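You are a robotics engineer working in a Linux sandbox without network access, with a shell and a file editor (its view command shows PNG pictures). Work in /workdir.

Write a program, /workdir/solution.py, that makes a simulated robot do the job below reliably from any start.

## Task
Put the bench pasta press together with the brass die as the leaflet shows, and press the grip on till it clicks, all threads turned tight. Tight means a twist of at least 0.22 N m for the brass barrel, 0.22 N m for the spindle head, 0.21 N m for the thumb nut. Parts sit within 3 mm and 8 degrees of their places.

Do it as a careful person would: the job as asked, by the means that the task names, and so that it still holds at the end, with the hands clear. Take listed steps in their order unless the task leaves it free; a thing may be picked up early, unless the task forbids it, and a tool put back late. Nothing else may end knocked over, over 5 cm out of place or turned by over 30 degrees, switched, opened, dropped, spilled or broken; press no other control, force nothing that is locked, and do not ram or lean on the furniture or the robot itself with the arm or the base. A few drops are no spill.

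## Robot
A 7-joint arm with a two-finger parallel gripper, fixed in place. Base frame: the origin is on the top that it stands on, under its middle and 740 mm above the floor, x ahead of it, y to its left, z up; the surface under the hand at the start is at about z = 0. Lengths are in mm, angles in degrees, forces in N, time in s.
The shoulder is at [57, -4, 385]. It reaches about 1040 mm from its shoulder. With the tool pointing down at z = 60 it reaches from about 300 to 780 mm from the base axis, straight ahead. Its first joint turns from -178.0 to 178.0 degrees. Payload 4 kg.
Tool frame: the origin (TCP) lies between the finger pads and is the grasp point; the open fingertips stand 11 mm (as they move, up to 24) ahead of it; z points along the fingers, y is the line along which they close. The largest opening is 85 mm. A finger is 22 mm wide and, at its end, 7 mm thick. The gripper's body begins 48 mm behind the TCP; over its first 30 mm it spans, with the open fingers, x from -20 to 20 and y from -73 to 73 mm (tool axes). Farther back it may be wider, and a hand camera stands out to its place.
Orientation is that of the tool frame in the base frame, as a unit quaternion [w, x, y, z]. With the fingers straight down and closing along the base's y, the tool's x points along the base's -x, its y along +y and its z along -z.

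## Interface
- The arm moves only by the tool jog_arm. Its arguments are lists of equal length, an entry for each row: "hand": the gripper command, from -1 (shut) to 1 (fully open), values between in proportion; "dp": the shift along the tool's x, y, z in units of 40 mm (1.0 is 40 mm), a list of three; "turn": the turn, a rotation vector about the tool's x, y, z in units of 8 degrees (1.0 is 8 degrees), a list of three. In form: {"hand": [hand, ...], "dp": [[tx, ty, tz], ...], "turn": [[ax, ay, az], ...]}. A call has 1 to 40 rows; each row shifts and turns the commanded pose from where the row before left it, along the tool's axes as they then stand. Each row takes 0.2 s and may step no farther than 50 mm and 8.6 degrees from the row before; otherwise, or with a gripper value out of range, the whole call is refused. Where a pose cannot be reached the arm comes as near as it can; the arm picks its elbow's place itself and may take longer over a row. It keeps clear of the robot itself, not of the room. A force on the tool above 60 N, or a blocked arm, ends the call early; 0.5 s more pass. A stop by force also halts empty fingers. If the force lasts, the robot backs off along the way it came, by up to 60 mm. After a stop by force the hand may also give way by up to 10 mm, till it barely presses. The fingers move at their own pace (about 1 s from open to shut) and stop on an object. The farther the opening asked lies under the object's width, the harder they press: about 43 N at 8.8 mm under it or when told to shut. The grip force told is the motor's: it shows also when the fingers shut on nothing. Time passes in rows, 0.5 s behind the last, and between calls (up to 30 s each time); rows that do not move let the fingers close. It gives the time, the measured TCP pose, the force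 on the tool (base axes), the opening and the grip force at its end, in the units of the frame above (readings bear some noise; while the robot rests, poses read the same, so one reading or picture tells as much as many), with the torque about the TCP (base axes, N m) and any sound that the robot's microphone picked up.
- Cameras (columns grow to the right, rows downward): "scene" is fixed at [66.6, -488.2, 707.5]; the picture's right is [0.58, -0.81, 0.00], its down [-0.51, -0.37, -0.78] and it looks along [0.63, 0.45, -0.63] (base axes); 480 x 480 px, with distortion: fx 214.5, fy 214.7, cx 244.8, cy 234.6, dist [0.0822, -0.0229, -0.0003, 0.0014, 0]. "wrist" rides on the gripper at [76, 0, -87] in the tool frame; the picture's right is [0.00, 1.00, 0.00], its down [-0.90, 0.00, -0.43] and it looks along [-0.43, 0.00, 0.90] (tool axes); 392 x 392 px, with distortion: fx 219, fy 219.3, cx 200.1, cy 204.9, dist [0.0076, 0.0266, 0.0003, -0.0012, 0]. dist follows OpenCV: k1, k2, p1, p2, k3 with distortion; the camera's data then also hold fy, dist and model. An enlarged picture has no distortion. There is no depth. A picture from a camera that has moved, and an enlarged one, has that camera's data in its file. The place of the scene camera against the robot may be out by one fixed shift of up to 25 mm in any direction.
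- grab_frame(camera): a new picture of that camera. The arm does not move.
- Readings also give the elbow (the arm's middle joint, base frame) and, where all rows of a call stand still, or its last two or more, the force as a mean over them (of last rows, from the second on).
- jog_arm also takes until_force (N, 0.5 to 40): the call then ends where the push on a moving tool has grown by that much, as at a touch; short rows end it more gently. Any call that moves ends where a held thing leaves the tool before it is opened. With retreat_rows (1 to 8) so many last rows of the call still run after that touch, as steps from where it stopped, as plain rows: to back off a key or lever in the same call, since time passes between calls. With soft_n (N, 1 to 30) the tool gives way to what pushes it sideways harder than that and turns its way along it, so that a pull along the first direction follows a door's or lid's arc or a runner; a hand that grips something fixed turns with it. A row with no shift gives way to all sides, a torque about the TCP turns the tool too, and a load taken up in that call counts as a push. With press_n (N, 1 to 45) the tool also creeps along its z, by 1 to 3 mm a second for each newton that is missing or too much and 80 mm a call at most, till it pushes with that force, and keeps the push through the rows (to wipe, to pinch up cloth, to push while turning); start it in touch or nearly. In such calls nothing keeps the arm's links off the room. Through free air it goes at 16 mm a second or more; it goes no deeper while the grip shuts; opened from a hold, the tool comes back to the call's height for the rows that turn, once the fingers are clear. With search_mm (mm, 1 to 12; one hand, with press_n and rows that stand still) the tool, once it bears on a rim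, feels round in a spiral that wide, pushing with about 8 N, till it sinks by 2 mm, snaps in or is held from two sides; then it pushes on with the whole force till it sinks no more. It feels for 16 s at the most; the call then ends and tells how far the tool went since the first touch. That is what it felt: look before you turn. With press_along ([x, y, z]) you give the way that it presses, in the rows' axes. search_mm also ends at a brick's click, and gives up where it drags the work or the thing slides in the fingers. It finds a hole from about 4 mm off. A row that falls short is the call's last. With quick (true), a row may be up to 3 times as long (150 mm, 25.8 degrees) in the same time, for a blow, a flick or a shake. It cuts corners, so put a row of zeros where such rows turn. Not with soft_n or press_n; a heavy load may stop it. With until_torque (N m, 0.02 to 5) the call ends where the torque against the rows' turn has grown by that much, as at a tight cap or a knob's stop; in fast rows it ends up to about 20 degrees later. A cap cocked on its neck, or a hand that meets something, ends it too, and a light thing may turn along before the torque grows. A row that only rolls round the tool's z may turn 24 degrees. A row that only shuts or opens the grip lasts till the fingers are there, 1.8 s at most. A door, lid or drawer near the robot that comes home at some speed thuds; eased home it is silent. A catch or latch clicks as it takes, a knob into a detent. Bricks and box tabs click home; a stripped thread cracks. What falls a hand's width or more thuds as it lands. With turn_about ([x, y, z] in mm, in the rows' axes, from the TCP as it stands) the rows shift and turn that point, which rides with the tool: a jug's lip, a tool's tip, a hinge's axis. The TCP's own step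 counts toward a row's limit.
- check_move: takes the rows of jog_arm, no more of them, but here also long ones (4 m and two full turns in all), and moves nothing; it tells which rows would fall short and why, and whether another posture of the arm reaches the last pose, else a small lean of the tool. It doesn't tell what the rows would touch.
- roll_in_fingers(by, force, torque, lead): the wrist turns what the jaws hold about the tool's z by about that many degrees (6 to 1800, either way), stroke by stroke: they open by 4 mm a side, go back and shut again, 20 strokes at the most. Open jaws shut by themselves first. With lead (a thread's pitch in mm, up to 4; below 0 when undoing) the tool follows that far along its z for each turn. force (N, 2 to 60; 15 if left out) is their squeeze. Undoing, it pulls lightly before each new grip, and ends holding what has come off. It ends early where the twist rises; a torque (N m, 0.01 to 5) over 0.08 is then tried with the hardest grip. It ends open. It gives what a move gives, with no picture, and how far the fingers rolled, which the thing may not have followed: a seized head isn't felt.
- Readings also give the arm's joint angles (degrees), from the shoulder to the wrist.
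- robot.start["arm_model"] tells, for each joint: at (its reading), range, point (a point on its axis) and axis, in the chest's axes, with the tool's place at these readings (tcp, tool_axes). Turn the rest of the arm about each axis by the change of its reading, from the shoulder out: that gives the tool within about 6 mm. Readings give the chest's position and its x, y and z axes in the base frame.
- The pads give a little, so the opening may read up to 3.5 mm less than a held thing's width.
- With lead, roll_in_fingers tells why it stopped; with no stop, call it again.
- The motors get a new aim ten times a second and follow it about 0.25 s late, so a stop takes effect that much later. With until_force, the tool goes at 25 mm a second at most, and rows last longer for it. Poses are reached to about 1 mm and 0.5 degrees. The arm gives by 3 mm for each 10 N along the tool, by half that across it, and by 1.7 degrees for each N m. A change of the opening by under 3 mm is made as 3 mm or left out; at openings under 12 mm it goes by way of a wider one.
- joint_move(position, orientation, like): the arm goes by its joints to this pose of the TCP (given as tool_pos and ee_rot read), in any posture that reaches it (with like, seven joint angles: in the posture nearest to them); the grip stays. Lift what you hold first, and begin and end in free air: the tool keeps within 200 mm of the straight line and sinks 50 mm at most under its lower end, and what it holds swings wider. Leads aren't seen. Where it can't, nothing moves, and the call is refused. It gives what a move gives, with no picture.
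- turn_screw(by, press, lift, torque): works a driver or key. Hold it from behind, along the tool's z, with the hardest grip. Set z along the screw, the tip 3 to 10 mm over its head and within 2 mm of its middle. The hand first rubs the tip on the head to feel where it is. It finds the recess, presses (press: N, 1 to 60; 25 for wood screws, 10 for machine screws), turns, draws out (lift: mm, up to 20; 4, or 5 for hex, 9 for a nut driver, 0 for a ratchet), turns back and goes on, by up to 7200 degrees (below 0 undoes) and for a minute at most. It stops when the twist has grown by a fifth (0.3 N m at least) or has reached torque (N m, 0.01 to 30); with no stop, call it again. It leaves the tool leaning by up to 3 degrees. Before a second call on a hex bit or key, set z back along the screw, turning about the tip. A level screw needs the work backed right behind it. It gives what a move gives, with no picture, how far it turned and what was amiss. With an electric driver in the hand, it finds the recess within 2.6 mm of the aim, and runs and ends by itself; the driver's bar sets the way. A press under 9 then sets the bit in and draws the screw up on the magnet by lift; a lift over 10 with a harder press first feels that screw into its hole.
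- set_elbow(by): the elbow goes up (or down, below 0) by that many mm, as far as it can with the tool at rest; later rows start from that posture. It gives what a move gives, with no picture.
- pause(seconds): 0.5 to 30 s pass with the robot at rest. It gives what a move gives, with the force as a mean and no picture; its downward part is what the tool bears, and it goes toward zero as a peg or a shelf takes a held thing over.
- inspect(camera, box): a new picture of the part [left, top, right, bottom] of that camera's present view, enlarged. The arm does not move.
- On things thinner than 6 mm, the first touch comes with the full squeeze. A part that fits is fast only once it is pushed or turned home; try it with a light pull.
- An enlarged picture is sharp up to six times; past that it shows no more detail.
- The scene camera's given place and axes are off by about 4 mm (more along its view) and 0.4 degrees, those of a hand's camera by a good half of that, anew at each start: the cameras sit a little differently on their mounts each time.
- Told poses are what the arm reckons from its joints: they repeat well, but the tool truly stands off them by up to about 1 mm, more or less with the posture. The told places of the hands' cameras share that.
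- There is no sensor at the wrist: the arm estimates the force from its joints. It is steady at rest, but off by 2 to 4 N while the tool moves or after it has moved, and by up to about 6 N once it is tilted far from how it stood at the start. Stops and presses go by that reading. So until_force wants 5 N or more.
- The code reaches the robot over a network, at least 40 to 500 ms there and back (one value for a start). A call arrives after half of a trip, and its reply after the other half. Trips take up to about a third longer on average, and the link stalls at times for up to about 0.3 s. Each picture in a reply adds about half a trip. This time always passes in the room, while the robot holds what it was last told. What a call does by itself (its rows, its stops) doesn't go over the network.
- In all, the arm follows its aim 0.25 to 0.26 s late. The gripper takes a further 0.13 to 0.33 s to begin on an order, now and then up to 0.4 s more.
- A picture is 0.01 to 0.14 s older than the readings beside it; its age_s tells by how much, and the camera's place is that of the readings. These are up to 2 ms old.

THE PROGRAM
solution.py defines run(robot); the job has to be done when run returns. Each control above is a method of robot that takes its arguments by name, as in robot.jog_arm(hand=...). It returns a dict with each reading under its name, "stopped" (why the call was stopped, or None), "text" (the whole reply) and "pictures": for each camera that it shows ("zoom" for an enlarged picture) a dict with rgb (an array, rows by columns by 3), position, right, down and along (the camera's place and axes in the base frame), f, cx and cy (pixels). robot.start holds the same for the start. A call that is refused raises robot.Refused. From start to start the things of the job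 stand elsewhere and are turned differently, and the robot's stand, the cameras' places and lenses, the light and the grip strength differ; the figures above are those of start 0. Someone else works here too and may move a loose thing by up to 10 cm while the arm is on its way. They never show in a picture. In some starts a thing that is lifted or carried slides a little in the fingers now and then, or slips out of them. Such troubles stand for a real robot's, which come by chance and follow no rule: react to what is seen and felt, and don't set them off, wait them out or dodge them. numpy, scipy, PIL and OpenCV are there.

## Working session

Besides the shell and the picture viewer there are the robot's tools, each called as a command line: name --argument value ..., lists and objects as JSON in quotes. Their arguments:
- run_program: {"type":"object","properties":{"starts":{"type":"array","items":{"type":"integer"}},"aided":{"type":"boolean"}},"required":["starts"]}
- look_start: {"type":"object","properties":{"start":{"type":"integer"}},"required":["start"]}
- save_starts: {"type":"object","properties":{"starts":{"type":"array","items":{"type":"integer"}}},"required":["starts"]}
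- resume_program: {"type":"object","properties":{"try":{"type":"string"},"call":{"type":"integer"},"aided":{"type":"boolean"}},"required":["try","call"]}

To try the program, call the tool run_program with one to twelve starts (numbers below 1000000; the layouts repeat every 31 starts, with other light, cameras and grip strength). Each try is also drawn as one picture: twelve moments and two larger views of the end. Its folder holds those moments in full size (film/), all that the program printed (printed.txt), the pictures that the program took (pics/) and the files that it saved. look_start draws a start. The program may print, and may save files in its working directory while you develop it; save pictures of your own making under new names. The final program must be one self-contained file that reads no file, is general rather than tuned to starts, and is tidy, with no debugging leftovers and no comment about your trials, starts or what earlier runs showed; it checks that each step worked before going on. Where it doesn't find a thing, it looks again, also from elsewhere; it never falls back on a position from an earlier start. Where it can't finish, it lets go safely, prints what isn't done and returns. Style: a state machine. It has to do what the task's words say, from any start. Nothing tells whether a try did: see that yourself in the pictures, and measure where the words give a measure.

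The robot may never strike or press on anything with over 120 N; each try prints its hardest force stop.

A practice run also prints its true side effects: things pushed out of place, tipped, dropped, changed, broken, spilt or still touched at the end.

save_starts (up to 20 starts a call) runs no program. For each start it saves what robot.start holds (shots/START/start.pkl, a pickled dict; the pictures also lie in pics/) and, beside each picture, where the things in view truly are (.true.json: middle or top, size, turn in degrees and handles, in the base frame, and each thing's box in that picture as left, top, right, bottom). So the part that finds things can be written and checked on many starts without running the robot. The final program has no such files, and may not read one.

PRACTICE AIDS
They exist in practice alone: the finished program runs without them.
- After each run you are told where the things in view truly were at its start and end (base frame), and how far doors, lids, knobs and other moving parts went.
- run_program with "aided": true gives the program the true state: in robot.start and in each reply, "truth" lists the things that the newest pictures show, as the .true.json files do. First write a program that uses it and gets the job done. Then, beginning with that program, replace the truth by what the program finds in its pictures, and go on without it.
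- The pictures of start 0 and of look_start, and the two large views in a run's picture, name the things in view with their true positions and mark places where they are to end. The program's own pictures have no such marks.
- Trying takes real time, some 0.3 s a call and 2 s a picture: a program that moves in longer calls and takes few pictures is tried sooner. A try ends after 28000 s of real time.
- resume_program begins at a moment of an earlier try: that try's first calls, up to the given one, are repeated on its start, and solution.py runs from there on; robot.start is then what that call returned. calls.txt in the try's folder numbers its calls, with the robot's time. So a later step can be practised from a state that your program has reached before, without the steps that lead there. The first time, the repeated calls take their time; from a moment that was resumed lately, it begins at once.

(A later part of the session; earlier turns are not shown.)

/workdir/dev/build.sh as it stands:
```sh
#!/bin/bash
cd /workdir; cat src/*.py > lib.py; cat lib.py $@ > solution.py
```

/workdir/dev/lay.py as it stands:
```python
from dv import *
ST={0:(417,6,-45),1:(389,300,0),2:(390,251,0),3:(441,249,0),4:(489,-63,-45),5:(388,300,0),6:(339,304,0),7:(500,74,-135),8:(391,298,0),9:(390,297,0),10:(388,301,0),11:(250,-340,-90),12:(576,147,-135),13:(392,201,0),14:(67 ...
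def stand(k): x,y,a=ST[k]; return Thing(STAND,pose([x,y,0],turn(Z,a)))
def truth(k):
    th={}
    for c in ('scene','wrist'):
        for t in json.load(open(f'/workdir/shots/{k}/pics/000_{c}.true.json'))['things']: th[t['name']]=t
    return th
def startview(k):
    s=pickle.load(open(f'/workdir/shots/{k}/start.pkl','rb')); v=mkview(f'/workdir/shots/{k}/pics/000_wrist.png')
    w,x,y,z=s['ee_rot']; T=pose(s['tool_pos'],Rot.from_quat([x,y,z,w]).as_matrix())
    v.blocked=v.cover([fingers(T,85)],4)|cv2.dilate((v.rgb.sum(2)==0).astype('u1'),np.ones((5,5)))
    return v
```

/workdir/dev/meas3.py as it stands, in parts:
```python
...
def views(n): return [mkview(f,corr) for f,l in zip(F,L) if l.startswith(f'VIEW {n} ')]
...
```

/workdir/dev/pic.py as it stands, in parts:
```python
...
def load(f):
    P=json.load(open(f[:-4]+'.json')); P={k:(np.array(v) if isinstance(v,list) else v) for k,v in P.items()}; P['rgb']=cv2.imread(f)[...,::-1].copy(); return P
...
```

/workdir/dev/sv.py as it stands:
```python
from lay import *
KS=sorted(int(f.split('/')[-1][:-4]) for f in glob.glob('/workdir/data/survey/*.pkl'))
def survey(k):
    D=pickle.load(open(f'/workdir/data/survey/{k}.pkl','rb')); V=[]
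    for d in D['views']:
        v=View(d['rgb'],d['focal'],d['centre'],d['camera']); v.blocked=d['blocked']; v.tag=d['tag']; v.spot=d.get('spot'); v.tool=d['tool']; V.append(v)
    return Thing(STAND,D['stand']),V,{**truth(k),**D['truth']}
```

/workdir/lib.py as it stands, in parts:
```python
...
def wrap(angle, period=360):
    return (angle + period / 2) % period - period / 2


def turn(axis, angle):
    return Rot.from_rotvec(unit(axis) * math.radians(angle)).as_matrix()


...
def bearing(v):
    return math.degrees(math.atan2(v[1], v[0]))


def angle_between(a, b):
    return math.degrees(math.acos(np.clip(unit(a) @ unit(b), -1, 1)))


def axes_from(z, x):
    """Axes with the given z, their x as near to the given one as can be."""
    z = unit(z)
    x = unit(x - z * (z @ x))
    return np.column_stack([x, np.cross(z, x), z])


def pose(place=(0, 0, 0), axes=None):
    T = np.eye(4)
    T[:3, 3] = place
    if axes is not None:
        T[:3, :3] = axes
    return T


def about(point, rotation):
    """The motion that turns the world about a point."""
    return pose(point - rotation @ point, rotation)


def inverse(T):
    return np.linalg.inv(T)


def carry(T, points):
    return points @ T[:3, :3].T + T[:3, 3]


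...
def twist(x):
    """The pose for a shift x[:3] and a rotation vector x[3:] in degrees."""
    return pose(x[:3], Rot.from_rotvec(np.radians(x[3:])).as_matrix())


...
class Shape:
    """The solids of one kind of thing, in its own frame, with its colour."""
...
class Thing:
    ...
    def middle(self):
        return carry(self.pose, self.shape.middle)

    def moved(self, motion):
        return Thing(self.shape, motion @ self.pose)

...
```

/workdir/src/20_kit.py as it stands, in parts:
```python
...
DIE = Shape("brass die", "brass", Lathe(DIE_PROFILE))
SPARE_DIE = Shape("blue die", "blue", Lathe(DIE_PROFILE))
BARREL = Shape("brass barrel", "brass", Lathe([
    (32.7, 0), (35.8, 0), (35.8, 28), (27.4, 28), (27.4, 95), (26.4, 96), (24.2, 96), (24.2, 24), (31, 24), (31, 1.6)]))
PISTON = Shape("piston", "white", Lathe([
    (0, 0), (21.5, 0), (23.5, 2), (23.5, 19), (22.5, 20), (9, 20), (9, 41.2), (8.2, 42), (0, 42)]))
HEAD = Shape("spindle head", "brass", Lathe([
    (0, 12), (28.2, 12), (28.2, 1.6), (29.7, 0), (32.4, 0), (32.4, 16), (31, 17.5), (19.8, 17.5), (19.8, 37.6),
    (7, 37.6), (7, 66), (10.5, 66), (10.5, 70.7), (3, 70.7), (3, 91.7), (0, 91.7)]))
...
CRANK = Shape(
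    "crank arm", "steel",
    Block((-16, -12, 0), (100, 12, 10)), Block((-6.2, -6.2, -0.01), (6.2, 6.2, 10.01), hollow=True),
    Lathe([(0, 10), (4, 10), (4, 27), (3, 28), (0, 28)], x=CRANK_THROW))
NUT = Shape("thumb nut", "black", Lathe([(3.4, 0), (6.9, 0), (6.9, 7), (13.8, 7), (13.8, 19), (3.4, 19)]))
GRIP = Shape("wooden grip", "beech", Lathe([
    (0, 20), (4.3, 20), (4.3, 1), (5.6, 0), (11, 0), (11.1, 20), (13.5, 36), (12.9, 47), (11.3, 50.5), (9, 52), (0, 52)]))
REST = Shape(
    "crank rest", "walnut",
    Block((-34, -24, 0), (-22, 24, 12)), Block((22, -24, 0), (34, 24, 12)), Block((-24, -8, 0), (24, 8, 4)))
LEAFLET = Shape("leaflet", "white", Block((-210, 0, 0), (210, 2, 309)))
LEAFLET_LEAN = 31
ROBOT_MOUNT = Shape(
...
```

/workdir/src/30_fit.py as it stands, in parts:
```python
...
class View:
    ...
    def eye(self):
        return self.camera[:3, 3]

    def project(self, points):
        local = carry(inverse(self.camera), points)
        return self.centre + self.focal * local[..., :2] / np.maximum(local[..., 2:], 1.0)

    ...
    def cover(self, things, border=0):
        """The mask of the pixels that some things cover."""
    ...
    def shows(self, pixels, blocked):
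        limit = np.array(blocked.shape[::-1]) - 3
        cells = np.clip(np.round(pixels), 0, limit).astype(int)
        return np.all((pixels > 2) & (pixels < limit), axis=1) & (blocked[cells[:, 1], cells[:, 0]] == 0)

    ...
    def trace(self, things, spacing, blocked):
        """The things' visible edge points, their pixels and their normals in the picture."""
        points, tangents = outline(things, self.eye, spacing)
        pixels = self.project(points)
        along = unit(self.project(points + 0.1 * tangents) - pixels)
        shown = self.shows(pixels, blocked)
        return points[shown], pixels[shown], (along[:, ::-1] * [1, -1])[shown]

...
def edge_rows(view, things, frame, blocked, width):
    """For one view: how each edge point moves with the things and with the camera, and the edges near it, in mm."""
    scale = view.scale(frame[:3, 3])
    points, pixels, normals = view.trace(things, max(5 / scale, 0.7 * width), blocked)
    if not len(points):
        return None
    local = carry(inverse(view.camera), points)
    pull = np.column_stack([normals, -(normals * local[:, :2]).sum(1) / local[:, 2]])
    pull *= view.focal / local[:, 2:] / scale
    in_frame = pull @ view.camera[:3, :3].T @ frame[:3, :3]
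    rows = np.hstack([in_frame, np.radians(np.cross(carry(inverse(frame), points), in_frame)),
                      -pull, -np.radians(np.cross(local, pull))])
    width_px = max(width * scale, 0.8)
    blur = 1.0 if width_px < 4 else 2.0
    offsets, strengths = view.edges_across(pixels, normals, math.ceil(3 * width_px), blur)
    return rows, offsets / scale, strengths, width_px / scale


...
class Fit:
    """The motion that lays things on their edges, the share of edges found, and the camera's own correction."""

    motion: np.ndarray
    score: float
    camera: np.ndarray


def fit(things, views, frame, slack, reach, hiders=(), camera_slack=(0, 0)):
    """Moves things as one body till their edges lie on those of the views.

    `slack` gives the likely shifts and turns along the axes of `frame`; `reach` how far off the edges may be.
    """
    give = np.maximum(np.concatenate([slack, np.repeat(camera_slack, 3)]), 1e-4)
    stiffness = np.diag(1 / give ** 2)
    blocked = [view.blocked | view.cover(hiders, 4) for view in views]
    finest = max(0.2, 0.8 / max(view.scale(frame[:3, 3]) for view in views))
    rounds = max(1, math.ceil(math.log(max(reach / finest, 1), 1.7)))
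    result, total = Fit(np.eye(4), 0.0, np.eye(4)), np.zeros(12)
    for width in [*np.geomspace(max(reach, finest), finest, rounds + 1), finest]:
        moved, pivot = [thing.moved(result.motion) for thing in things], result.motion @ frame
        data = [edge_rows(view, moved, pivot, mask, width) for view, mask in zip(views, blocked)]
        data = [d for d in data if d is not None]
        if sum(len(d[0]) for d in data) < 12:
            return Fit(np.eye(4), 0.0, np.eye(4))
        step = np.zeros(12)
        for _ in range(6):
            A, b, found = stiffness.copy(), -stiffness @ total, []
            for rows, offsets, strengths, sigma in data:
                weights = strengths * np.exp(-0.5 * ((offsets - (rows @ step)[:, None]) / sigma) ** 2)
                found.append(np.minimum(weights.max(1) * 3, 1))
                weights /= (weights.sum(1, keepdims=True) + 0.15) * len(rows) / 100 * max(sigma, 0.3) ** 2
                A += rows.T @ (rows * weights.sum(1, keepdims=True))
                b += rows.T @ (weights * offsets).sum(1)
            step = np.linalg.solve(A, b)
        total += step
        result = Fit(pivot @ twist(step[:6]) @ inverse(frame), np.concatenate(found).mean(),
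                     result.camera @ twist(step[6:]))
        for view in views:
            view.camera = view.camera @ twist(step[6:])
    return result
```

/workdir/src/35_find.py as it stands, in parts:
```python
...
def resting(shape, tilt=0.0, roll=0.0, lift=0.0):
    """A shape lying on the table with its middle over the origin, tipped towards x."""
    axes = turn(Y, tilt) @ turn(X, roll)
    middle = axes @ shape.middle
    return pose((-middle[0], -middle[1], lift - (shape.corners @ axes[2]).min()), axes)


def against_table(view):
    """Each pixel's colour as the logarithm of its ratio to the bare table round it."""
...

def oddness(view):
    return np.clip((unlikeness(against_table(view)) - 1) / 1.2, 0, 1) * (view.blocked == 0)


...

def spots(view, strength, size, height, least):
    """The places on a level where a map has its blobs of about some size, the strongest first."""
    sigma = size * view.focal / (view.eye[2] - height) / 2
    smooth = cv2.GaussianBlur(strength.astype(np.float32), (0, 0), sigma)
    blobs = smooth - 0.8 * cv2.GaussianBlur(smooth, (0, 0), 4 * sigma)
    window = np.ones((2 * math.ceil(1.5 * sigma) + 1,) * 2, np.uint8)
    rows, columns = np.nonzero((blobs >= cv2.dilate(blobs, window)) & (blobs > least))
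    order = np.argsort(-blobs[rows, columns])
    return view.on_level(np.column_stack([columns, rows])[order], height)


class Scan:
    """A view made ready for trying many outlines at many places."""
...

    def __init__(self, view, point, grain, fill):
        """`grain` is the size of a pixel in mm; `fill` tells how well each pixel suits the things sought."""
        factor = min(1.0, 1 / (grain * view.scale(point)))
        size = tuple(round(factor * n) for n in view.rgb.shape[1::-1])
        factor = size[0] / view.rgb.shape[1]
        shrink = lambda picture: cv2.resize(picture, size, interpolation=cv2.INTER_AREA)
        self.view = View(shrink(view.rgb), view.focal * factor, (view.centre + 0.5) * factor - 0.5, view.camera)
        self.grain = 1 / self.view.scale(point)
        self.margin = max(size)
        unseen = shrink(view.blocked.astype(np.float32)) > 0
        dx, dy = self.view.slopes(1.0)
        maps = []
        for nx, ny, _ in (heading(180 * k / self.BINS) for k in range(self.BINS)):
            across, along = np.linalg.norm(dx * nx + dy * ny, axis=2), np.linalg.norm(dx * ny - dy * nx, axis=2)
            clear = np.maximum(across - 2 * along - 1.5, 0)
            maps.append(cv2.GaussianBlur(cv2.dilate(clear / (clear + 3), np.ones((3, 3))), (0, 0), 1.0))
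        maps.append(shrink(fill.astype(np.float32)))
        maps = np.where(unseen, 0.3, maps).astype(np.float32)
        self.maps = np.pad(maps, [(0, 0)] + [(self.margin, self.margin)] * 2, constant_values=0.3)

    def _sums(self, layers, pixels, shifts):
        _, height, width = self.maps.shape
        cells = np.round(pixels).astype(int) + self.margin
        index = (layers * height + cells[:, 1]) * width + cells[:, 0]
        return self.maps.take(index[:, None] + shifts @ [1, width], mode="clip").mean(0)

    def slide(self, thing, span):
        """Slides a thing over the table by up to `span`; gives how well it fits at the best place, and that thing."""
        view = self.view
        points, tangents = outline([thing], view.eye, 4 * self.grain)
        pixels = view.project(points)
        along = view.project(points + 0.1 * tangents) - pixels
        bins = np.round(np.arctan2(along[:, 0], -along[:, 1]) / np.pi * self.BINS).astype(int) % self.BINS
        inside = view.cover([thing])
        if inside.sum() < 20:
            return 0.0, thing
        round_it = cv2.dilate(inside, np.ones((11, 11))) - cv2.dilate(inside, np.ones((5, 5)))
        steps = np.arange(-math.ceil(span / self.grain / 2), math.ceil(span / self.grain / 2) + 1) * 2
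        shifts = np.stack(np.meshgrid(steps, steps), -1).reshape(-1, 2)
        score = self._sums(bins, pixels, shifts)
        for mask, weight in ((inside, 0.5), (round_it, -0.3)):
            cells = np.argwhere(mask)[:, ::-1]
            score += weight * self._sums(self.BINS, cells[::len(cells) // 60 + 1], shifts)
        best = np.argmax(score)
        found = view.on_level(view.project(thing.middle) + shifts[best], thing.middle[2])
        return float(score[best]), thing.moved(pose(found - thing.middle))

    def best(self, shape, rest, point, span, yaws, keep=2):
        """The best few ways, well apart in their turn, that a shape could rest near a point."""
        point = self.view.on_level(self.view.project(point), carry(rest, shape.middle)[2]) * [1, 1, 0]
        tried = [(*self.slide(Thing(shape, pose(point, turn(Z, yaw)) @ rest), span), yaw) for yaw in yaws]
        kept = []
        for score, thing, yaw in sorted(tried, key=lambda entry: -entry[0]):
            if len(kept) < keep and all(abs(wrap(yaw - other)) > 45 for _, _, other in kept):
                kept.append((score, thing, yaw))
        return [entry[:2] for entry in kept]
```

```bash
cd /workdir; sed -i 's/Block((-210, 0, 0), (210, 2, 309))/Block((-210, 0, 0), (210, 2, 305))/; s/^LEAFLET_LEAN = 31/LEAFLET_LEAN = 29/' src/20_kit.py
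python3 - <<'EOF'
s=open('src/30_fit.py').read()
s=s.replace('''    points, pixels, normals = view.trace(things, max(5 / scale, 0.7 * width), blocked)
''','''    spacing = max(5 / scale, 0.7 * width)
    points, pixels, normals = view.trace(things, spacing, blocked)
''').replace("    return rows, offsets / scale, strengths, width_px / scale\n","    return rows, offsets / scale, strengths, width_px / scale, spacing * len(rows)\n")
s=s.replace('''    """The motion that lays things on their edges, the share of edges found, and the camera's own correction."""

    motion: np.ndarray
    score: float
    camera: np.ndarray
''','''    """The motion that lays things on their edges, the camera's own correction, and the share found of the edges' length."""

    motion: np.ndarray
    camera: np.ndarray
    score: float = 0.0
    length: float = 0.0

    @property
    def evidence(self):
        return (self.score - 0.4) * self.length
''').replace("Fit(np.eye(4), 0.0, np.eye(4))","Fit(np.eye(4), np.eye(4))").replace("for rows, offsets, strengths, sigma in data:","for rows, offsets, strengths, sigma, _ in data:")
s=s.replace('''        result = Fit(pivot @ twist(step[:6]) @ inverse(frame), np.concatenate(found).mean(),
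                     result.camera @ twist(step[6:]))
''','''        result = Fit(pivot @ twist(step[:6]) @ inverse(frame), result.camera @ twist(step[6:]),
                     float(np.concatenate(found).mean()), sum(d[4] for d in data))
''')
open('src/30_fit.py','w').write(s)

s=open('src/20_kit.py').read()
s=s.replace('LEAFLET = Shape("leaflet", "white"','LEAFLET = Shape("leaflet", "paper"')
open('src/20_kit.py','w').write(s)

s=open('src/35_find.py').read()
i=s.index("def oddness"); j=s.index("def spots")
s=s[:i]+'''# Ranges of brightness, of green over red and of blue over green, all against the table.
COLOURS = {
    "red": [((-9, 9), (-9, -0.15), (0.05, 9))],
    "blue": [((-9, 9), (0.42, 9), (0.3, 9))],
    "brass": [((-9, 9), (-0.3, 0.3), (-9, -0.19)), ((0.7, 9), (0, 0.42), (-9, 0.3))],
    "white": [((0.4, 9), (0.06, 0.42), (0.02, 0.45))],
    "paper": [((0.25, 9), (0.03, 0.42), (0, 0.45))],
    "steel": [((-9, 9), (0.08, 0.42), (0.05, 0.45))],
    "black": [((-9, 0.3), (0.08, 0.42), (0.05, 0.45))],
    "beech": [((0.14, 0.75), (-0.15, 0.1), (-0.28, 0.02))],
    "walnut": [((-9, -0.1), (-0.2, 0.12), (-0.1, 0.2))]}


def colour_masks(view):
    """For each of the colours, the pixels that have it."""
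    ratio = against_table(view)
    measures = ratio.mean(2), ratio[..., 1] - ratio[..., 0], ratio[..., 2] - ratio[..., 1]
    within = lambda box: np.all([(low < m) & (m < high) for m, (low, high) in zip(measures, box)], axis=0)
    return {name: np.any([within(box) for box in boxes], axis=0) & (view.blocked == 0) for name, boxes in COLOURS.items()}


'''+s[j:]
s=s.replace('''    def __init__(self, view, point, grain, fill):
        """`grain` is the size of a pixel in mm; `fill` tells how well each pixel suits the things sought."""
''','''    def __init__(self, view, point, grain):
        """`grain` is the size that a pixel is to have at the point, in mm."""
''').replace("        maps.append(shrink(fill.astype(np.float32)))\n","        self.colours = {name: shrink(mask.astype(np.float32)) for name, mask in colour_masks(view).items()}\n        maps += self.colours.values()\n")
s=s.replace("self._sums(self.BINS, cells","self._sums(self.BINS + list(COLOURS).index(thing.shape.colour), cells")
s=s.replace('''    def best(self, shape''','''    def area(self, colour, point, radius):
        """How many square mm near a point have a colour."""
        disc = np.zeros(self.view.blocked.shape, np.float32)
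        cv2.circle(disc, self.view.project(point).astype(int).tolist(), int(radius / self.grain), 1, -1)
        return (disc * self.colours[colour]).sum() * self.grain ** 2

    def best(self, shape''')
s=s.rstrip('\n')+'''


# The ways that each loose thing can lie: (tilt, roll, lift, number of turns to try); the usual ways come first.
LIES = {
    DIE: [(0, 0, 0, 1), (180, 0, 0, 1), (90, 0, 0, 24)],
    SPARE_DIE: [(0, 0, 0, 1)],
    BARREL: [(97.3, 0, 0, 36), (0, 0, 0, 1), (180, 0, 0, 1)],
    PISTON: [(0, 0, 0, 1), (90, 0, 0, 24), (123, 0, 0, 24)],
    HEAD: [(111.5, 0, 0, 36), (0, 0, 0, 1)],
    CRANK: [(0, 0, 0, 36), (0, 90, 0, 36), (0, -90, 0, 36), (-10, 180, 0, 36)],
    NUT: [(0, 0, 0, 1), (180, 0, 0, 1), (90, 0, 0, 18), (45, 0, 0, 18)],
    GRIP: [(86, 0, 0, 24), (0, 0, 0, 1), (180, 0, 0, 1)],
    REST: [(0, 0, 0, 24)]}


def settle(thing, views, reach, hiders=()):
    """Fits a thing that lies on the table; gives it at its measured pose, and the Fit."""
    if thing.shape is not CRANK:
        result = fit([thing], views, pose(thing.middle), [5, 5, 0, 0, 0, 6], reach, hiders)
        return thing.moved(result.motion), result
    tries = []
    for lift, tilt in ((0, 0), (12, 0), (12, -15), (12, 15)):
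        sight = thing.middle - views[0].eye
        level = thing.middle + sight * (CRANK.middle[2] + lift - thing.middle[2]) / sight[2]
        start = thing.moved(pose(level - thing.middle) @ about(thing.middle, turn(thing.pose[:3, 1], tilt)))
        frame = pose(start.middle, axes_from(Z, thing.pose[:3, 0]))
        result = fit([start], views, frame, [5, 5, 6, 6, 6, 6] if lift else [5, 5, 0, 0, 0, 6], reach, hiders)
        tries.append((result.score - 0.04 * bool(lift), start.moved(result.motion), result))
    return max(tries, key=lambda entry: entry[0])[1:]


def recognise(view, point, shapes, upset=()):
    """The thing that lies near a point, with its Fit, or None. Shapes in `upset` may lie in any way."""
    scan, guesses = Scan(view, point, 1.0), []
    for shape in shapes:
        if scan.area(shape.colour, point, 45) > 3 * shape.radius:
            for tilt, roll, lift, turns in LIES[shape][:None if shape in upset else 1]:
                guesses += scan.best(shape, resting(shape, tilt, roll, lift), point, 36, np.arange(turns) * 360 / turns)
    guesses.sort(key=lambda entry: -entry[0])
    found = []
    for likeness, guess in guesses[:5]:
        if likeness > max(0.55, guesses[0][0] - 0.35):
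            thing, result = settle(guess, [view], 3)
            covered = view.cover([thing]) > 0
            shown = (covered & (view.blocked == 0)).sum() / max(covered.sum(), 1)
            whole = view.shows(view.project(carry(thing.pose, thing.shape.corners)), 0 * view.blocked).mean()
            if result.score > (0.65 if thing.shape.radius < 35 else 0.52) and min(shown, whole) > 0.6:
                found.append((thing, result))
    return max(found, key=lambda entry: entry[1].evidence, default=None)


'''
open('src/35_find.py','w').write(s)
EOF
dev/build.sh
cat > tmp/rec.py <<'EOF'
import sys; sys.path.insert(0,'dev')
from sv import *
out=[]
for k in map(int,sys.argv[3:]):
    st,V,T=survey(k)
    for n,v in enumerate(V):
        if v.tag!='spot': continue
        t0=time.time(); v.blocked=v.blocked|v.cover([st],2)
        r=recognise(v,v.spot,list(LIES),list(LIES) if sys.argv[2]=='u' else ())
        o=dict(k=k,n=n,near=min((np.linalg.norm(v.spot[:2]-t['centre'][:2]),q) for q,t in T.items()),time=time.time()-t0,name=None)
        if r:
            t,f=r; name=t.shape.name; tt=T.get(name)
            o.update(name=name,f=f.score,e=f.evidence,pose=t.pose,d=np.linalg.norm(t.middle-tt['centre']) if tt else -1,tilt=angle_between(t.axis,Z),ttilt=tt and tt['tilt'],dyaw=tt and wrap(bearing(t.pose[:3,0])-tt['yaw']))
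        out.append(o)
pickle.dump(out,open(sys.argv[1],'wb'))
EOF
cat > tmp/an.py <<'EOF'
import sys; sys.path.insert(0,'dev')
from sv import *
O=pickle.load(open('tmp/r1.pkl','rb'))+pickle.load(open('tmp/r2.pkl','rb'))
P=lambda a:np.percentile(a,[0,10,50,90,100]).round(2) if len(a) else None
print('time',P([o['time'] for o in O]))
for name in sorted({o['name'] for o in O if o['name']}):
    a=[o for o in O if o['name']==name]; ok=lambda o:o['d']<4 and (o['d']<0 or abs(o['tilt']-o['ttilt'])<6)
    g=[o for o in a if ok(o)]; print(name,len(g),'f',P([o['f'] for o in g]),'d',P([o['d'] for o in g]),'layouts missed',[k for k in KS if not any(o['k']==k for o in g)])
    for o in a:
        if not ok(o) or name=='crank arm' and abs(o['dyaw'])>5: print('    BAD',o['k'],o['n'],'f %.2f e %.0f d %.1f tilt %.0f/%s dyaw %.0f'%(o['f'],o['e'],o['d'],o['tilt'],o['ttilt'],o['dyaw']),o['near'][1],round(o['near'][0]))
print('unrecognised',[(o['k'],o['n'],o['near'][1],round(o['near'][0])) for o in O if not o['name'] and o['near'][0]<30 and o['near'][1]!='leaflet'])
EOF
export OMP_NUM_THREADS=1 OPENBLAS_NUM_THREADS=1; time (python3 tmp/rec.py tmp/r1.pkl u 0 1 2 3 4 5 6 7 8 & python3 tmp/rec.py tmp/r2.pkl u 9 10 11 15 18 19 20 26; wait); python3 tmp/an.py
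```

```text
time [0.11 0.2  0.92 1.31 1.53]
blue die 24 f [0.7  0.72 0.75 0.79 0.8 ] d [-1.   -1.   -0.22  2.43  2.93] layouts missed [6, 10, 19, 20, 26]
brass barrel 70 f [0.54 0.6  0.69 0.75 0.8 ] d [0.22 0.4  1.69 3.04 4.  ] layouts missed []
brass die 38 f [0.66 0.68 0.75 0.88 0.9 ] d [0.19 0.81 1.4  2.76 3.08] layouts missed []
crank arm 37 f [0.77 0.82 0.89 0.93 0.95] d [0.54 0.74 1.44 2.32 2.92] layouts missed [4, 9]
    BAD 0 14 f 0.69 e 177 d 897.1 tilt 100/0 dyaw 33 leaflet 310
    BAD 0 18 f 0.79 e 189 d 411.7 tilt 101/0 dyaw 174 spindle head 181
    BAD 0 19 f 0.79 e 188 d 725.2 tilt 100/0 dyaw 32 piston 100
    BAD 0 28 f 0.53 e 71 d 636.5 tilt 16/0 dyaw -78 piston 100
    BAD 0 29 f 0.61 e 108 d 399.8 tilt 161/0 dyaw -80 spindle head 179
    BAD 0 30 f 0.60 e 130 d 409.8 tilt 24/0 dyaw 108 leaflet 166
    BAD 0 31 f 0.80 e 193 d 877.9 tilt 73/0 dyaw -136 piston 266
    BAD 0 39 f 0.65 e 147 d 408.0 tilt 166/0 dyaw -79 spindle head 177
    BAD 0 40 f 0.65 e 110 d 585.3 tilt 149/0 dyaw -84 piston 87
    BAD 1 13 f 0.90 e 207 d 25.6 tilt 172/0 dyaw -0 crank arm 14
    BAD 1 14 f 0.68 e 152 d 337.5 tilt 76/0 dyaw 71 spindle head 176
    BAD 1 15 f 0.81 e 251 d 423.8 tilt 104/0 dyaw -109 leaflet 256
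    BAD 1 17 f 0.66 e 68 d 453.6 tilt 170/0 dyaw 10 piston 119
    BAD 1 19 f 0.62 e 104 d 398.2 tilt 157/0 dyaw 3 leaflet 130
    BAD 1 29 f 0.76 e 150 d 304.0 tilt 167/0 dyaw -173 spindle head 165
    BAD 1 31 f 0.52 e 69 d 448.4 tilt 150/0 dyaw -166 piston 112
    BAD 2 14 f 0.65 e 143 d 353.9 tilt 18/0 dyaw 40 wooden grip 103
    BAD 2 15 f 0.69 e 90 d 487.7 tilt 163/0 dyaw -136 piston 153
    BAD 2 26 f 0.87 e 217 d 13.0 tilt 0/0 dyaw -0 crank arm 35
    BAD 2 29 f 0.59 e 110 d 520.9 tilt 74/0 dyaw 41 piston 113
    BAD 2 30 f 0.75 e 145 d 351.0 tilt 17/0 dyaw 41 wooden grip 110
    BAD 2 37 f 0.89 e 306 d 4.2 tilt 1/0 dyaw -0 crank arm 8
    BAD 2 38 f 0.89 e 289 d 4.3 tilt 1/0 dyaw -0 crank arm 38
    BAD 2 39 f 0.80 e 185 d 614.1 tilt 101/0 dyaw -27 piston 118
    BAD 3 12 f 0.72 e 133 d 453.9 tilt 150/0 dyaw 57 spindle head 100
    BAD 3 14 f 0.71 e 86 d 583.7 tilt 171/0 dyaw 66 leaflet 104
    BAD 3 15 f 0.63 e 107 d 530.7 tilt 162/0 dyaw 65 leaflet 95
    BAD 3 30 f 0.92 e 252 d 22.3 tilt 177/0 dyaw 1 crank arm 35
    BAD 3 37 f 0.55 e 65 d 656.9 tilt 170/0 dyaw -110 piston 171
    BAD 3 40 f 0.95 e 192 d 19.0 tilt 179/0 dyaw 180 crank arm 38
    BAD 3 41 f 0.88 e 285 d 474.1 tilt 97/0 dyaw 141 spindle head 110
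    BAD 4 11 f 0.75 e 118 d 131.3 tilt 153/0 dyaw 171 crank arm 188
    BAD 4 12 f 0.81 e 229 d 6.0 tilt 11/0 dyaw 0 crank arm 31
    BAD 4 14 f 0.93 e 221 d 19.5 tilt 168/0 dyaw 0 crank arm 44
    BAD 4 16 f 0.55 e 92 d 114.8 tilt 19/0 dyaw 177 leaflet 127
    BAD 4 27 f 0.87 e 296 d 4.4 tilt 10/0 dyaw 1 crank arm 34
    BAD 4 28 f 0.76 e 141 d 141.1 tilt 16/0 dyaw -2 crank arm 154
    BAD 4 29 f 0.61 e 103 d 181.1 tilt 148/0 dyaw 6 piston 155
    BAD 4 37 f 0.74 e 157 d 218.6 tilt 98/0 dyaw 76 crank arm 194
    BAD 4 39 f 0.86 e 209 d 294.1 tilt 77/0 dyaw -72 piston 161
    BAD 5 12 f 0.74 e 174 d 11.4 tilt 170/0 dyaw 6 crank arm 26
    BAD 5 13 f 0.73 e 156 d 547.2 tilt 95/0 dyaw -123 brass barrel 200
    BAD 5 14 f 0.61 e 121 d 363.4 tilt 161/0 dyaw 142 wooden grip 203
    BAD 5 26 f 0.83 e 166 d 10.0 tilt 176/0 dyaw 179 crank arm 32
    BAD 5 28 f 0.77 e 90 d 379.3 tilt 166/0 dyaw 138 leaflet 102
    BAD 5 29 f 0.55 e 81 d 477.3 tilt 158/0 dyaw -45 brass barrel 201
    BAD 5 33 f 0.86 e 185 d 18.9 tilt 6/0 dyaw -1 crank arm 6
    BAD 5 36 f 0.84 e 265 d 559.3 tilt 99/0 dyaw 66 leaflet 199
    BAD 5 37 f 0.64 e 120 d 417.3 tilt 103/0 dyaw -152 wooden grip 206
    BAD 6 12 f 0.74 e 159 d 559.1 tilt 94/0 dyaw 27 piston 199
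    BAD 6 13 f 0.63 e 121 d 319.9 tilt 161/0 dyaw -69 leaflet 203
    BAD 6 34 f 0.86 e 198 d 18.1 tilt 178/0 dyaw -1 crank arm 30
    BAD 6 39 f 0.84 e 267 d 570.5 tilt 99/0 dyaw -144 leaflet 197
    BAD 6 40 f 0.58 e 85 d 353.9 tilt 102/0 dyaw -2 leaflet 207
    BAD 7 15 f 0.63 e 133 d 466.3 tilt 74/0 dyaw 52 brass barrel 172
    BAD 7 17 f 0.82 e 200 d 156.9 tilt 84/0 dyaw 10 crank arm 121
    BAD 7 27 f 0.97 e 202 d 20.5 tilt 169/0 dyaw 0 crank arm 34
    BAD 7 31 f 0.63 e 98 d 135.3 tilt 93/0 dyaw -166 crank arm 110
    BAD 7 38 f 0.66 e 110 d 122.4 tilt 165/0 dyaw -71 crank arm 116
    BAD 7 39 f 0.83 e 260 d 221.0 tilt 79/0 dyaw 0 wooden grip 186
    BAD 8 15 f 0.70 e 103 d 100.2 tilt 152/0 dyaw -155 crank arm 101
    BAD 8 17 f 0.61 e 102 d 290.0 tilt 159/0 dyaw -144 brass die 123
    BAD 8 30 f 0.53 e 79 d 336.9 tilt 17/0 dyaw -146 brass die 105
    BAD 8 40 f 0.86 e 259 d 139.1 tilt 98/0 dyaw -71 crank arm 113
    BAD 9 14 f 0.81 e 248 d 4.6 tilt 12/14 dyaw -0 crank arm 18
    BAD 9 15 f 0.64 e 126 d 128.7 tilt 16/14 dyaw -4 crank arm 135
    BAD 9 16 f 0.73 e 158 d 433.4 tilt 96/14 dyaw 97 brass die 148
    BAD 9 27 f 0.83 e 232 d 16.6 tilt 168/14 dyaw -1 crank rest 20
    BAD 9 29 f 0.53 e 81 d 372.2 tilt 22/14 dyaw 1 brass die 147
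    BAD 9 30 f 0.68 e 130 d 187.0 tilt 161/14 dyaw 0 leaflet 107
    BAD 9 37 f 0.83 e 264 d 4.8 tilt 12/14 dyaw -1 crank arm 21
    BAD 9 38 f 0.82 e 260 d 4.4 tilt 12/14 dyaw -1 crank arm 31
    BAD 9 39 f 0.75 e 207 d 437.5 tilt 101/14 dyaw 104 brass die 157
    BAD 10 13 f 0.70 e 126 d 433.3 tilt 165/0 dyaw 83 wooden grip 119
    BAD 10 16 f 0.61 e 102 d 572.8 tilt 159/0 dyaw -93 brass barrel 190
    BAD 10 26 f 0.89 e 252 d 19.0 tilt 180/0 dyaw 1 crank arm 38
    BAD 10 31 f 0.55 e 79 d 625.7 tilt 149/0 dyaw -90 brass die 136
    BAD 10 38 f 0.81 e 105 d 12.9 tilt 172/0 dyaw -177 crank arm 42
    BAD 10 39 f 0.91 e 126 d 15.0 tilt 174/0 dyaw 178 crank arm 6
    BAD 10 41 f 0.89 e 159 d 740.3 tilt 77/0 dyaw -165 brass die 142
    BAD 11 14 f 0.80 e 194 d 474.2 tilt 100/0 dyaw 9 wooden grip 168
    BAD 11 15 f 0.56 e 39 d 472.2 tilt 172/0 dyaw -64 brass barrel 224
    BAD 11 17 f 0.83 e 205 d 535.4 tilt 79/0 dyaw -136 piston 99
    BAD 11 31 f 0.66 e 88 d 389.8 tilt 169/0 dyaw 116 leaflet 147
    BAD 11 39 f 0.66 e 105 d 401.0 tilt 158/0 dyaw -70 wooden grip 160
    BAD 15 21 f 0.83 e 206 d 390.8 tilt 93/0 dyaw -109 spindle head 230
    BAD 15 22 f 0.62 e 111 d 375.1 tilt 155/0 dyaw -15 brass barrel 149
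    BAD 15 23 f 0.53 e 72 d 317.0 tilt 154/0 dyaw -16 brass barrel 192
    BAD 15 24 f 0.53 e 78 d 340.7 tilt 32/0 dyaw 177 brass barrel 141
    BAD 15 32 f 0.82 e 264 d 13.0 tilt 8/0 dyaw 1 crank arm 31
    BAD 15 34 f 0.59 e 101 d 333.6 tilt 90/0 dyaw 167 spindle head 216
    BAD 15 40 f 0.90 e 218 d 10.5 tilt 169/0 dyaw -1 crank arm 32
    BAD 15 42 f 0.84 e 217 d 10.4 tilt 164/0 dyaw 4 crank arm 34
    BAD 15 43 f 0.78 e 171 d 399.7 tilt 80/0 dyaw -118 spindle head 223
    BAD 15 44 f 0.80 e 215 d 496.3 tilt 82/0 dyaw -119 spindle head 335
    BAD 15 45 f 0.64 e 137 d 315.9 tilt 162/0 dyaw -11 brass barrel 199
    BAD 18 15 f 0.57 e 76 d 163.8 tilt 170/0 dyaw 90 piston 132
    BAD 18 16 f 0.61 e 88 d 182.7 tilt 165/0 dyaw -102 crank arm 235
    BAD 18 18 f 0.86 e 300 d 6.7 tilt 7/0 dyaw -1 crank arm 20
    BAD 18 19 f 0.53 e 70 d 112.4 tilt 79/0 dyaw -92 crank arm 138
    BAD 18 20 f 0.55 e 79 d 276.2 tilt 90/0 dyaw 11 piston 220
    BAD 18 21 f 0.58 e 81 d 128.0 tilt 160/0 dyaw -106 crank arm 131
    BAD 18 30 f 0.59 e 82 d 151.0 tilt 157/0 dyaw 92 piston 130
    BAD 18 40 f 0.64 e 98 d 183.5 tilt 160/0 dyaw -98 crank arm 231
    BAD 18 41 f 0.68 e 93 d 104.1 tilt 168/0 dyaw -98 crank arm 123
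    BAD 19 13 f 0.56 e 94 d 209.8 tilt 21/0 dyaw 89 spindle head 117
    BAD 19 18 f 0.55 e 71 d 389.2 tilt 168/0 dyaw 88 leaflet 133
    BAD 19 30 f 0.62 e 98 d 447.7 tilt 158/0 dyaw -89 brass die 177
    BAD 19 40 f 0.55 e 78 d 449.9 tilt 163/0 dyaw -89 leaflet 184
    BAD 19 41 f 0.83 e 256 d 230.6 tilt 97/0 dyaw -17 spindle head 123
    BAD 20 11 f 0.66 e 110 d 81.7 tilt 165/0 dyaw -161 crank arm 114
    BAD 20 26 f 0.88 e 228 d 4.4 tilt 172/0 dyaw 0 crank arm 30
    BAD 20 27 f 0.88 e 254 d 4.9 tilt 168/0 dyaw 1 crank arm 29
    BAD 20 29 f 0.53 e 75 d 298.1 tilt 157/0 dyaw -160 piston 81
    BAD 20 30 f 0.68 e 119 d 117.5 tilt 159/0 dyaw -160 crank arm 93
    BAD 20 31 f 0.66 e 119 d 118.9 tilt 161/0 dyaw 28 leaflet 104
    BAD 20 37 f 0.78 e 234 d 399.3 tilt 77/0 dyaw 137 piston 93
    BAD 20 39 f 0.83 e 247 d 163.7 tilt 99/0 dyaw 102 crank arm 116
    BAD 26 17 f 0.79 e 155 d 20.0 tilt 8/0 dyaw 0 crank arm 43
    BAD 26 18 f 0.94 e 208 d 472.4 tilt 100/0 dyaw -102 wooden grip 212
    BAD 26 19 f 0.85 e 257 d 707.7 tilt 79/0 dyaw 110 piston 137
    BAD 26 22 f 0.54 e 73 d 467.8 tilt 170/0 dyaw 8 piston 218
    BAD 26 23 f 0.60 e 92 d 557.4 tilt 148/0 dyaw 11 piston 151
    BAD 26 27 f 0.72 e 177 d 460.7 tilt 150/0 dyaw 159 brass barrel 22
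    BAD 26 29 f 0.85 e 212 d 23.0 tilt 6/0 dyaw 1 crank arm 41
    BAD 26 32 f 0.78 e 233 d 22.1 tilt 7/0 dyaw -1 crank arm 28
    BAD 26 33 f 0.53 e 75 d 603.1 tilt 155/0 dyaw 177 piston 127
    BAD 26 40 f 0.78 e 234 d 27.6 tilt 7/0 dyaw -1 crank arm 12
    BAD 26 41 f 0.65 e 122 d 425.2 tilt 160/0 dyaw -174 wooden grip 201
crank rest 1 f [0.81 0.81 0.81 0.81 0.81] d [2.29 2.29 2.29 2.29 2.29] layouts missed [0, 1, 2, 3, 4, 5, 6, 7, 8, 9, 10, 11, 18, 19, 20, 26]
piston 45 f [0.65 0.7  0.76 0.8  0.83] d [0.34 0.78 1.3  2.55 3.81] layouts missed []
spindle head 46 f [0.56 0.59 0.66 0.75 0.81] d [0.63 0.74 1.98 2.72 2.98] layouts missed []
thumb nut 32 f [0.77 0.81 0.88 0.94 0.96] d [0.51 0.66 1.4  2.71 3.12] layouts missed []
wooden grip 35 f [0.67 0.77 0.91 0.99 1.  ] d [0.25 0.66 1.77 3.14 3.64] layouts missed []
unrecognised [(0, 9, 'brass die', 1), (0, 23, 'brass die', 2), (1, 9, 'blue die', 9), (2, 8, 'brass die', 2), (2, 10, 'blue die', 17), (3, 8, 'brass die', 2), (5, 10, 'blue die', 12), (6, 16, 'blue die', 28), (6, 29, 'spindle head', 23), (8, 10, 'brass die', 2), (9, 28, 'wooden grip', 6), (11, 35, 'brass barrel', 27), (15, 31, 'wooden grip', 10), (18, 9, 'brass die', 2), (18, 35, 'piston', 14), (20, 33, 'brass die', 5), (26, 11, 'brass die', 2)]
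real	3m40.888s
user	7m10.279s
sys	0m0.798s
```

```bash
cd /workdir; ls; wc -l src/*.py dev/*; ls data data/survey runs tmp
```

```text
data
dev
layouts.txt
lib.py
pics
runs
shots
solution.py
src
start0
tmp
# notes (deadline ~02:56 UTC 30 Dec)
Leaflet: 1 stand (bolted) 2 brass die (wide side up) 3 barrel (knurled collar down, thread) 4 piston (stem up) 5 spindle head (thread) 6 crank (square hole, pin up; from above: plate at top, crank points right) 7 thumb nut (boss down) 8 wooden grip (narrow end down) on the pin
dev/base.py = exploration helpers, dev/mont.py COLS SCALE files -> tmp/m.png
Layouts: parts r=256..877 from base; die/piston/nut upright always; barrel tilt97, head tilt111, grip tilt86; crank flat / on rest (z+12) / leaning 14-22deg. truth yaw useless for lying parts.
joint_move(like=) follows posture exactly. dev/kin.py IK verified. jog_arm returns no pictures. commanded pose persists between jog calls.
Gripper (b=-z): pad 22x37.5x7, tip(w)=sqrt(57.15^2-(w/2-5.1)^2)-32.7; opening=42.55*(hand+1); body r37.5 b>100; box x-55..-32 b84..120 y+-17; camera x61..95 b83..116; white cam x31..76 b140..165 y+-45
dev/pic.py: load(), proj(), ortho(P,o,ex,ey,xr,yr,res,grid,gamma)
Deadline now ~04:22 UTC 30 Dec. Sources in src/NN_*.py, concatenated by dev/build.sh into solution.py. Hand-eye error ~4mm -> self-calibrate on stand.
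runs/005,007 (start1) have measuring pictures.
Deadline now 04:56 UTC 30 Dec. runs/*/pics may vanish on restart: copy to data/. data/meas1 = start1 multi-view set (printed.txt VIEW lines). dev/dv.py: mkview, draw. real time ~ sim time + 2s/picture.
joint_move sometimes refuses ("found no way") -> need fallback.
   87 src/00_head.py
  167 src/10_shapes.py
   37 src/20_kit.py
  142 src/30_fit.py
  185 src/35_find.py
   89 src/40_kin.py
  139 src/45_space.py
  166 src/50_arm.py
  155 src/60_plan.py
   58 dev/base.py
    2 dev/build.sh
   19 dev/dv.py
   70 dev/kin.py
   13 dev/lay.py
    2 dev/log.sh
   21 dev/meas.py
   21 dev/meas2.py
   39 dev/meas3.py
   14 dev/mont.py
   19 dev/pic.py
    7 dev/sv.py
   42 dev/t_collect.py
   85 dev/t_common.py
   34 dev/t_jm.py
   11 dev/t_m1.py
   51 dev/t_survey.py
   10 dev/views.py
 1685 total
data:
meas1
survey

data/survey:
0.pkl
1.pkl
10.pkl
11.pkl
15.pkl
18.pkl
19.pkl
2.pkl
20.pkl
26.pkl
3.pkl
4.pkl
5.pkl
6.pkl
7.pkl
8.pkl
9.pkl

runs:
003_start1
004_start1
005_start1
006_start1
007_start1
008_start1
009_start1
010_start1
011_start1
012_start1
013_start1
014_start0
014_start15
014_start18
014_start7
015_start1
015_start10
015_start11
015_start15
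015_start2
015_start26
015_start3
015_start4
015_start5
015_start6
015_start8
015_start9
016_start15
017_start1
017_start10
017_start19
017_start2
017_start20
017_start26
017_start3
017_start4
017_start5
017_start6
017_start8
017_start9

tmp:
an.py
corr.npy
lf.py
m.png
m1.png
meas.pkl
odd.py
r1.pkl
r2.pkl
rec.py
st.py
tune0.png
tune1.png
tune2.png
tune3.png
tune4.png
tune5.png
tune6.png
tune7.png
tune8.png
```

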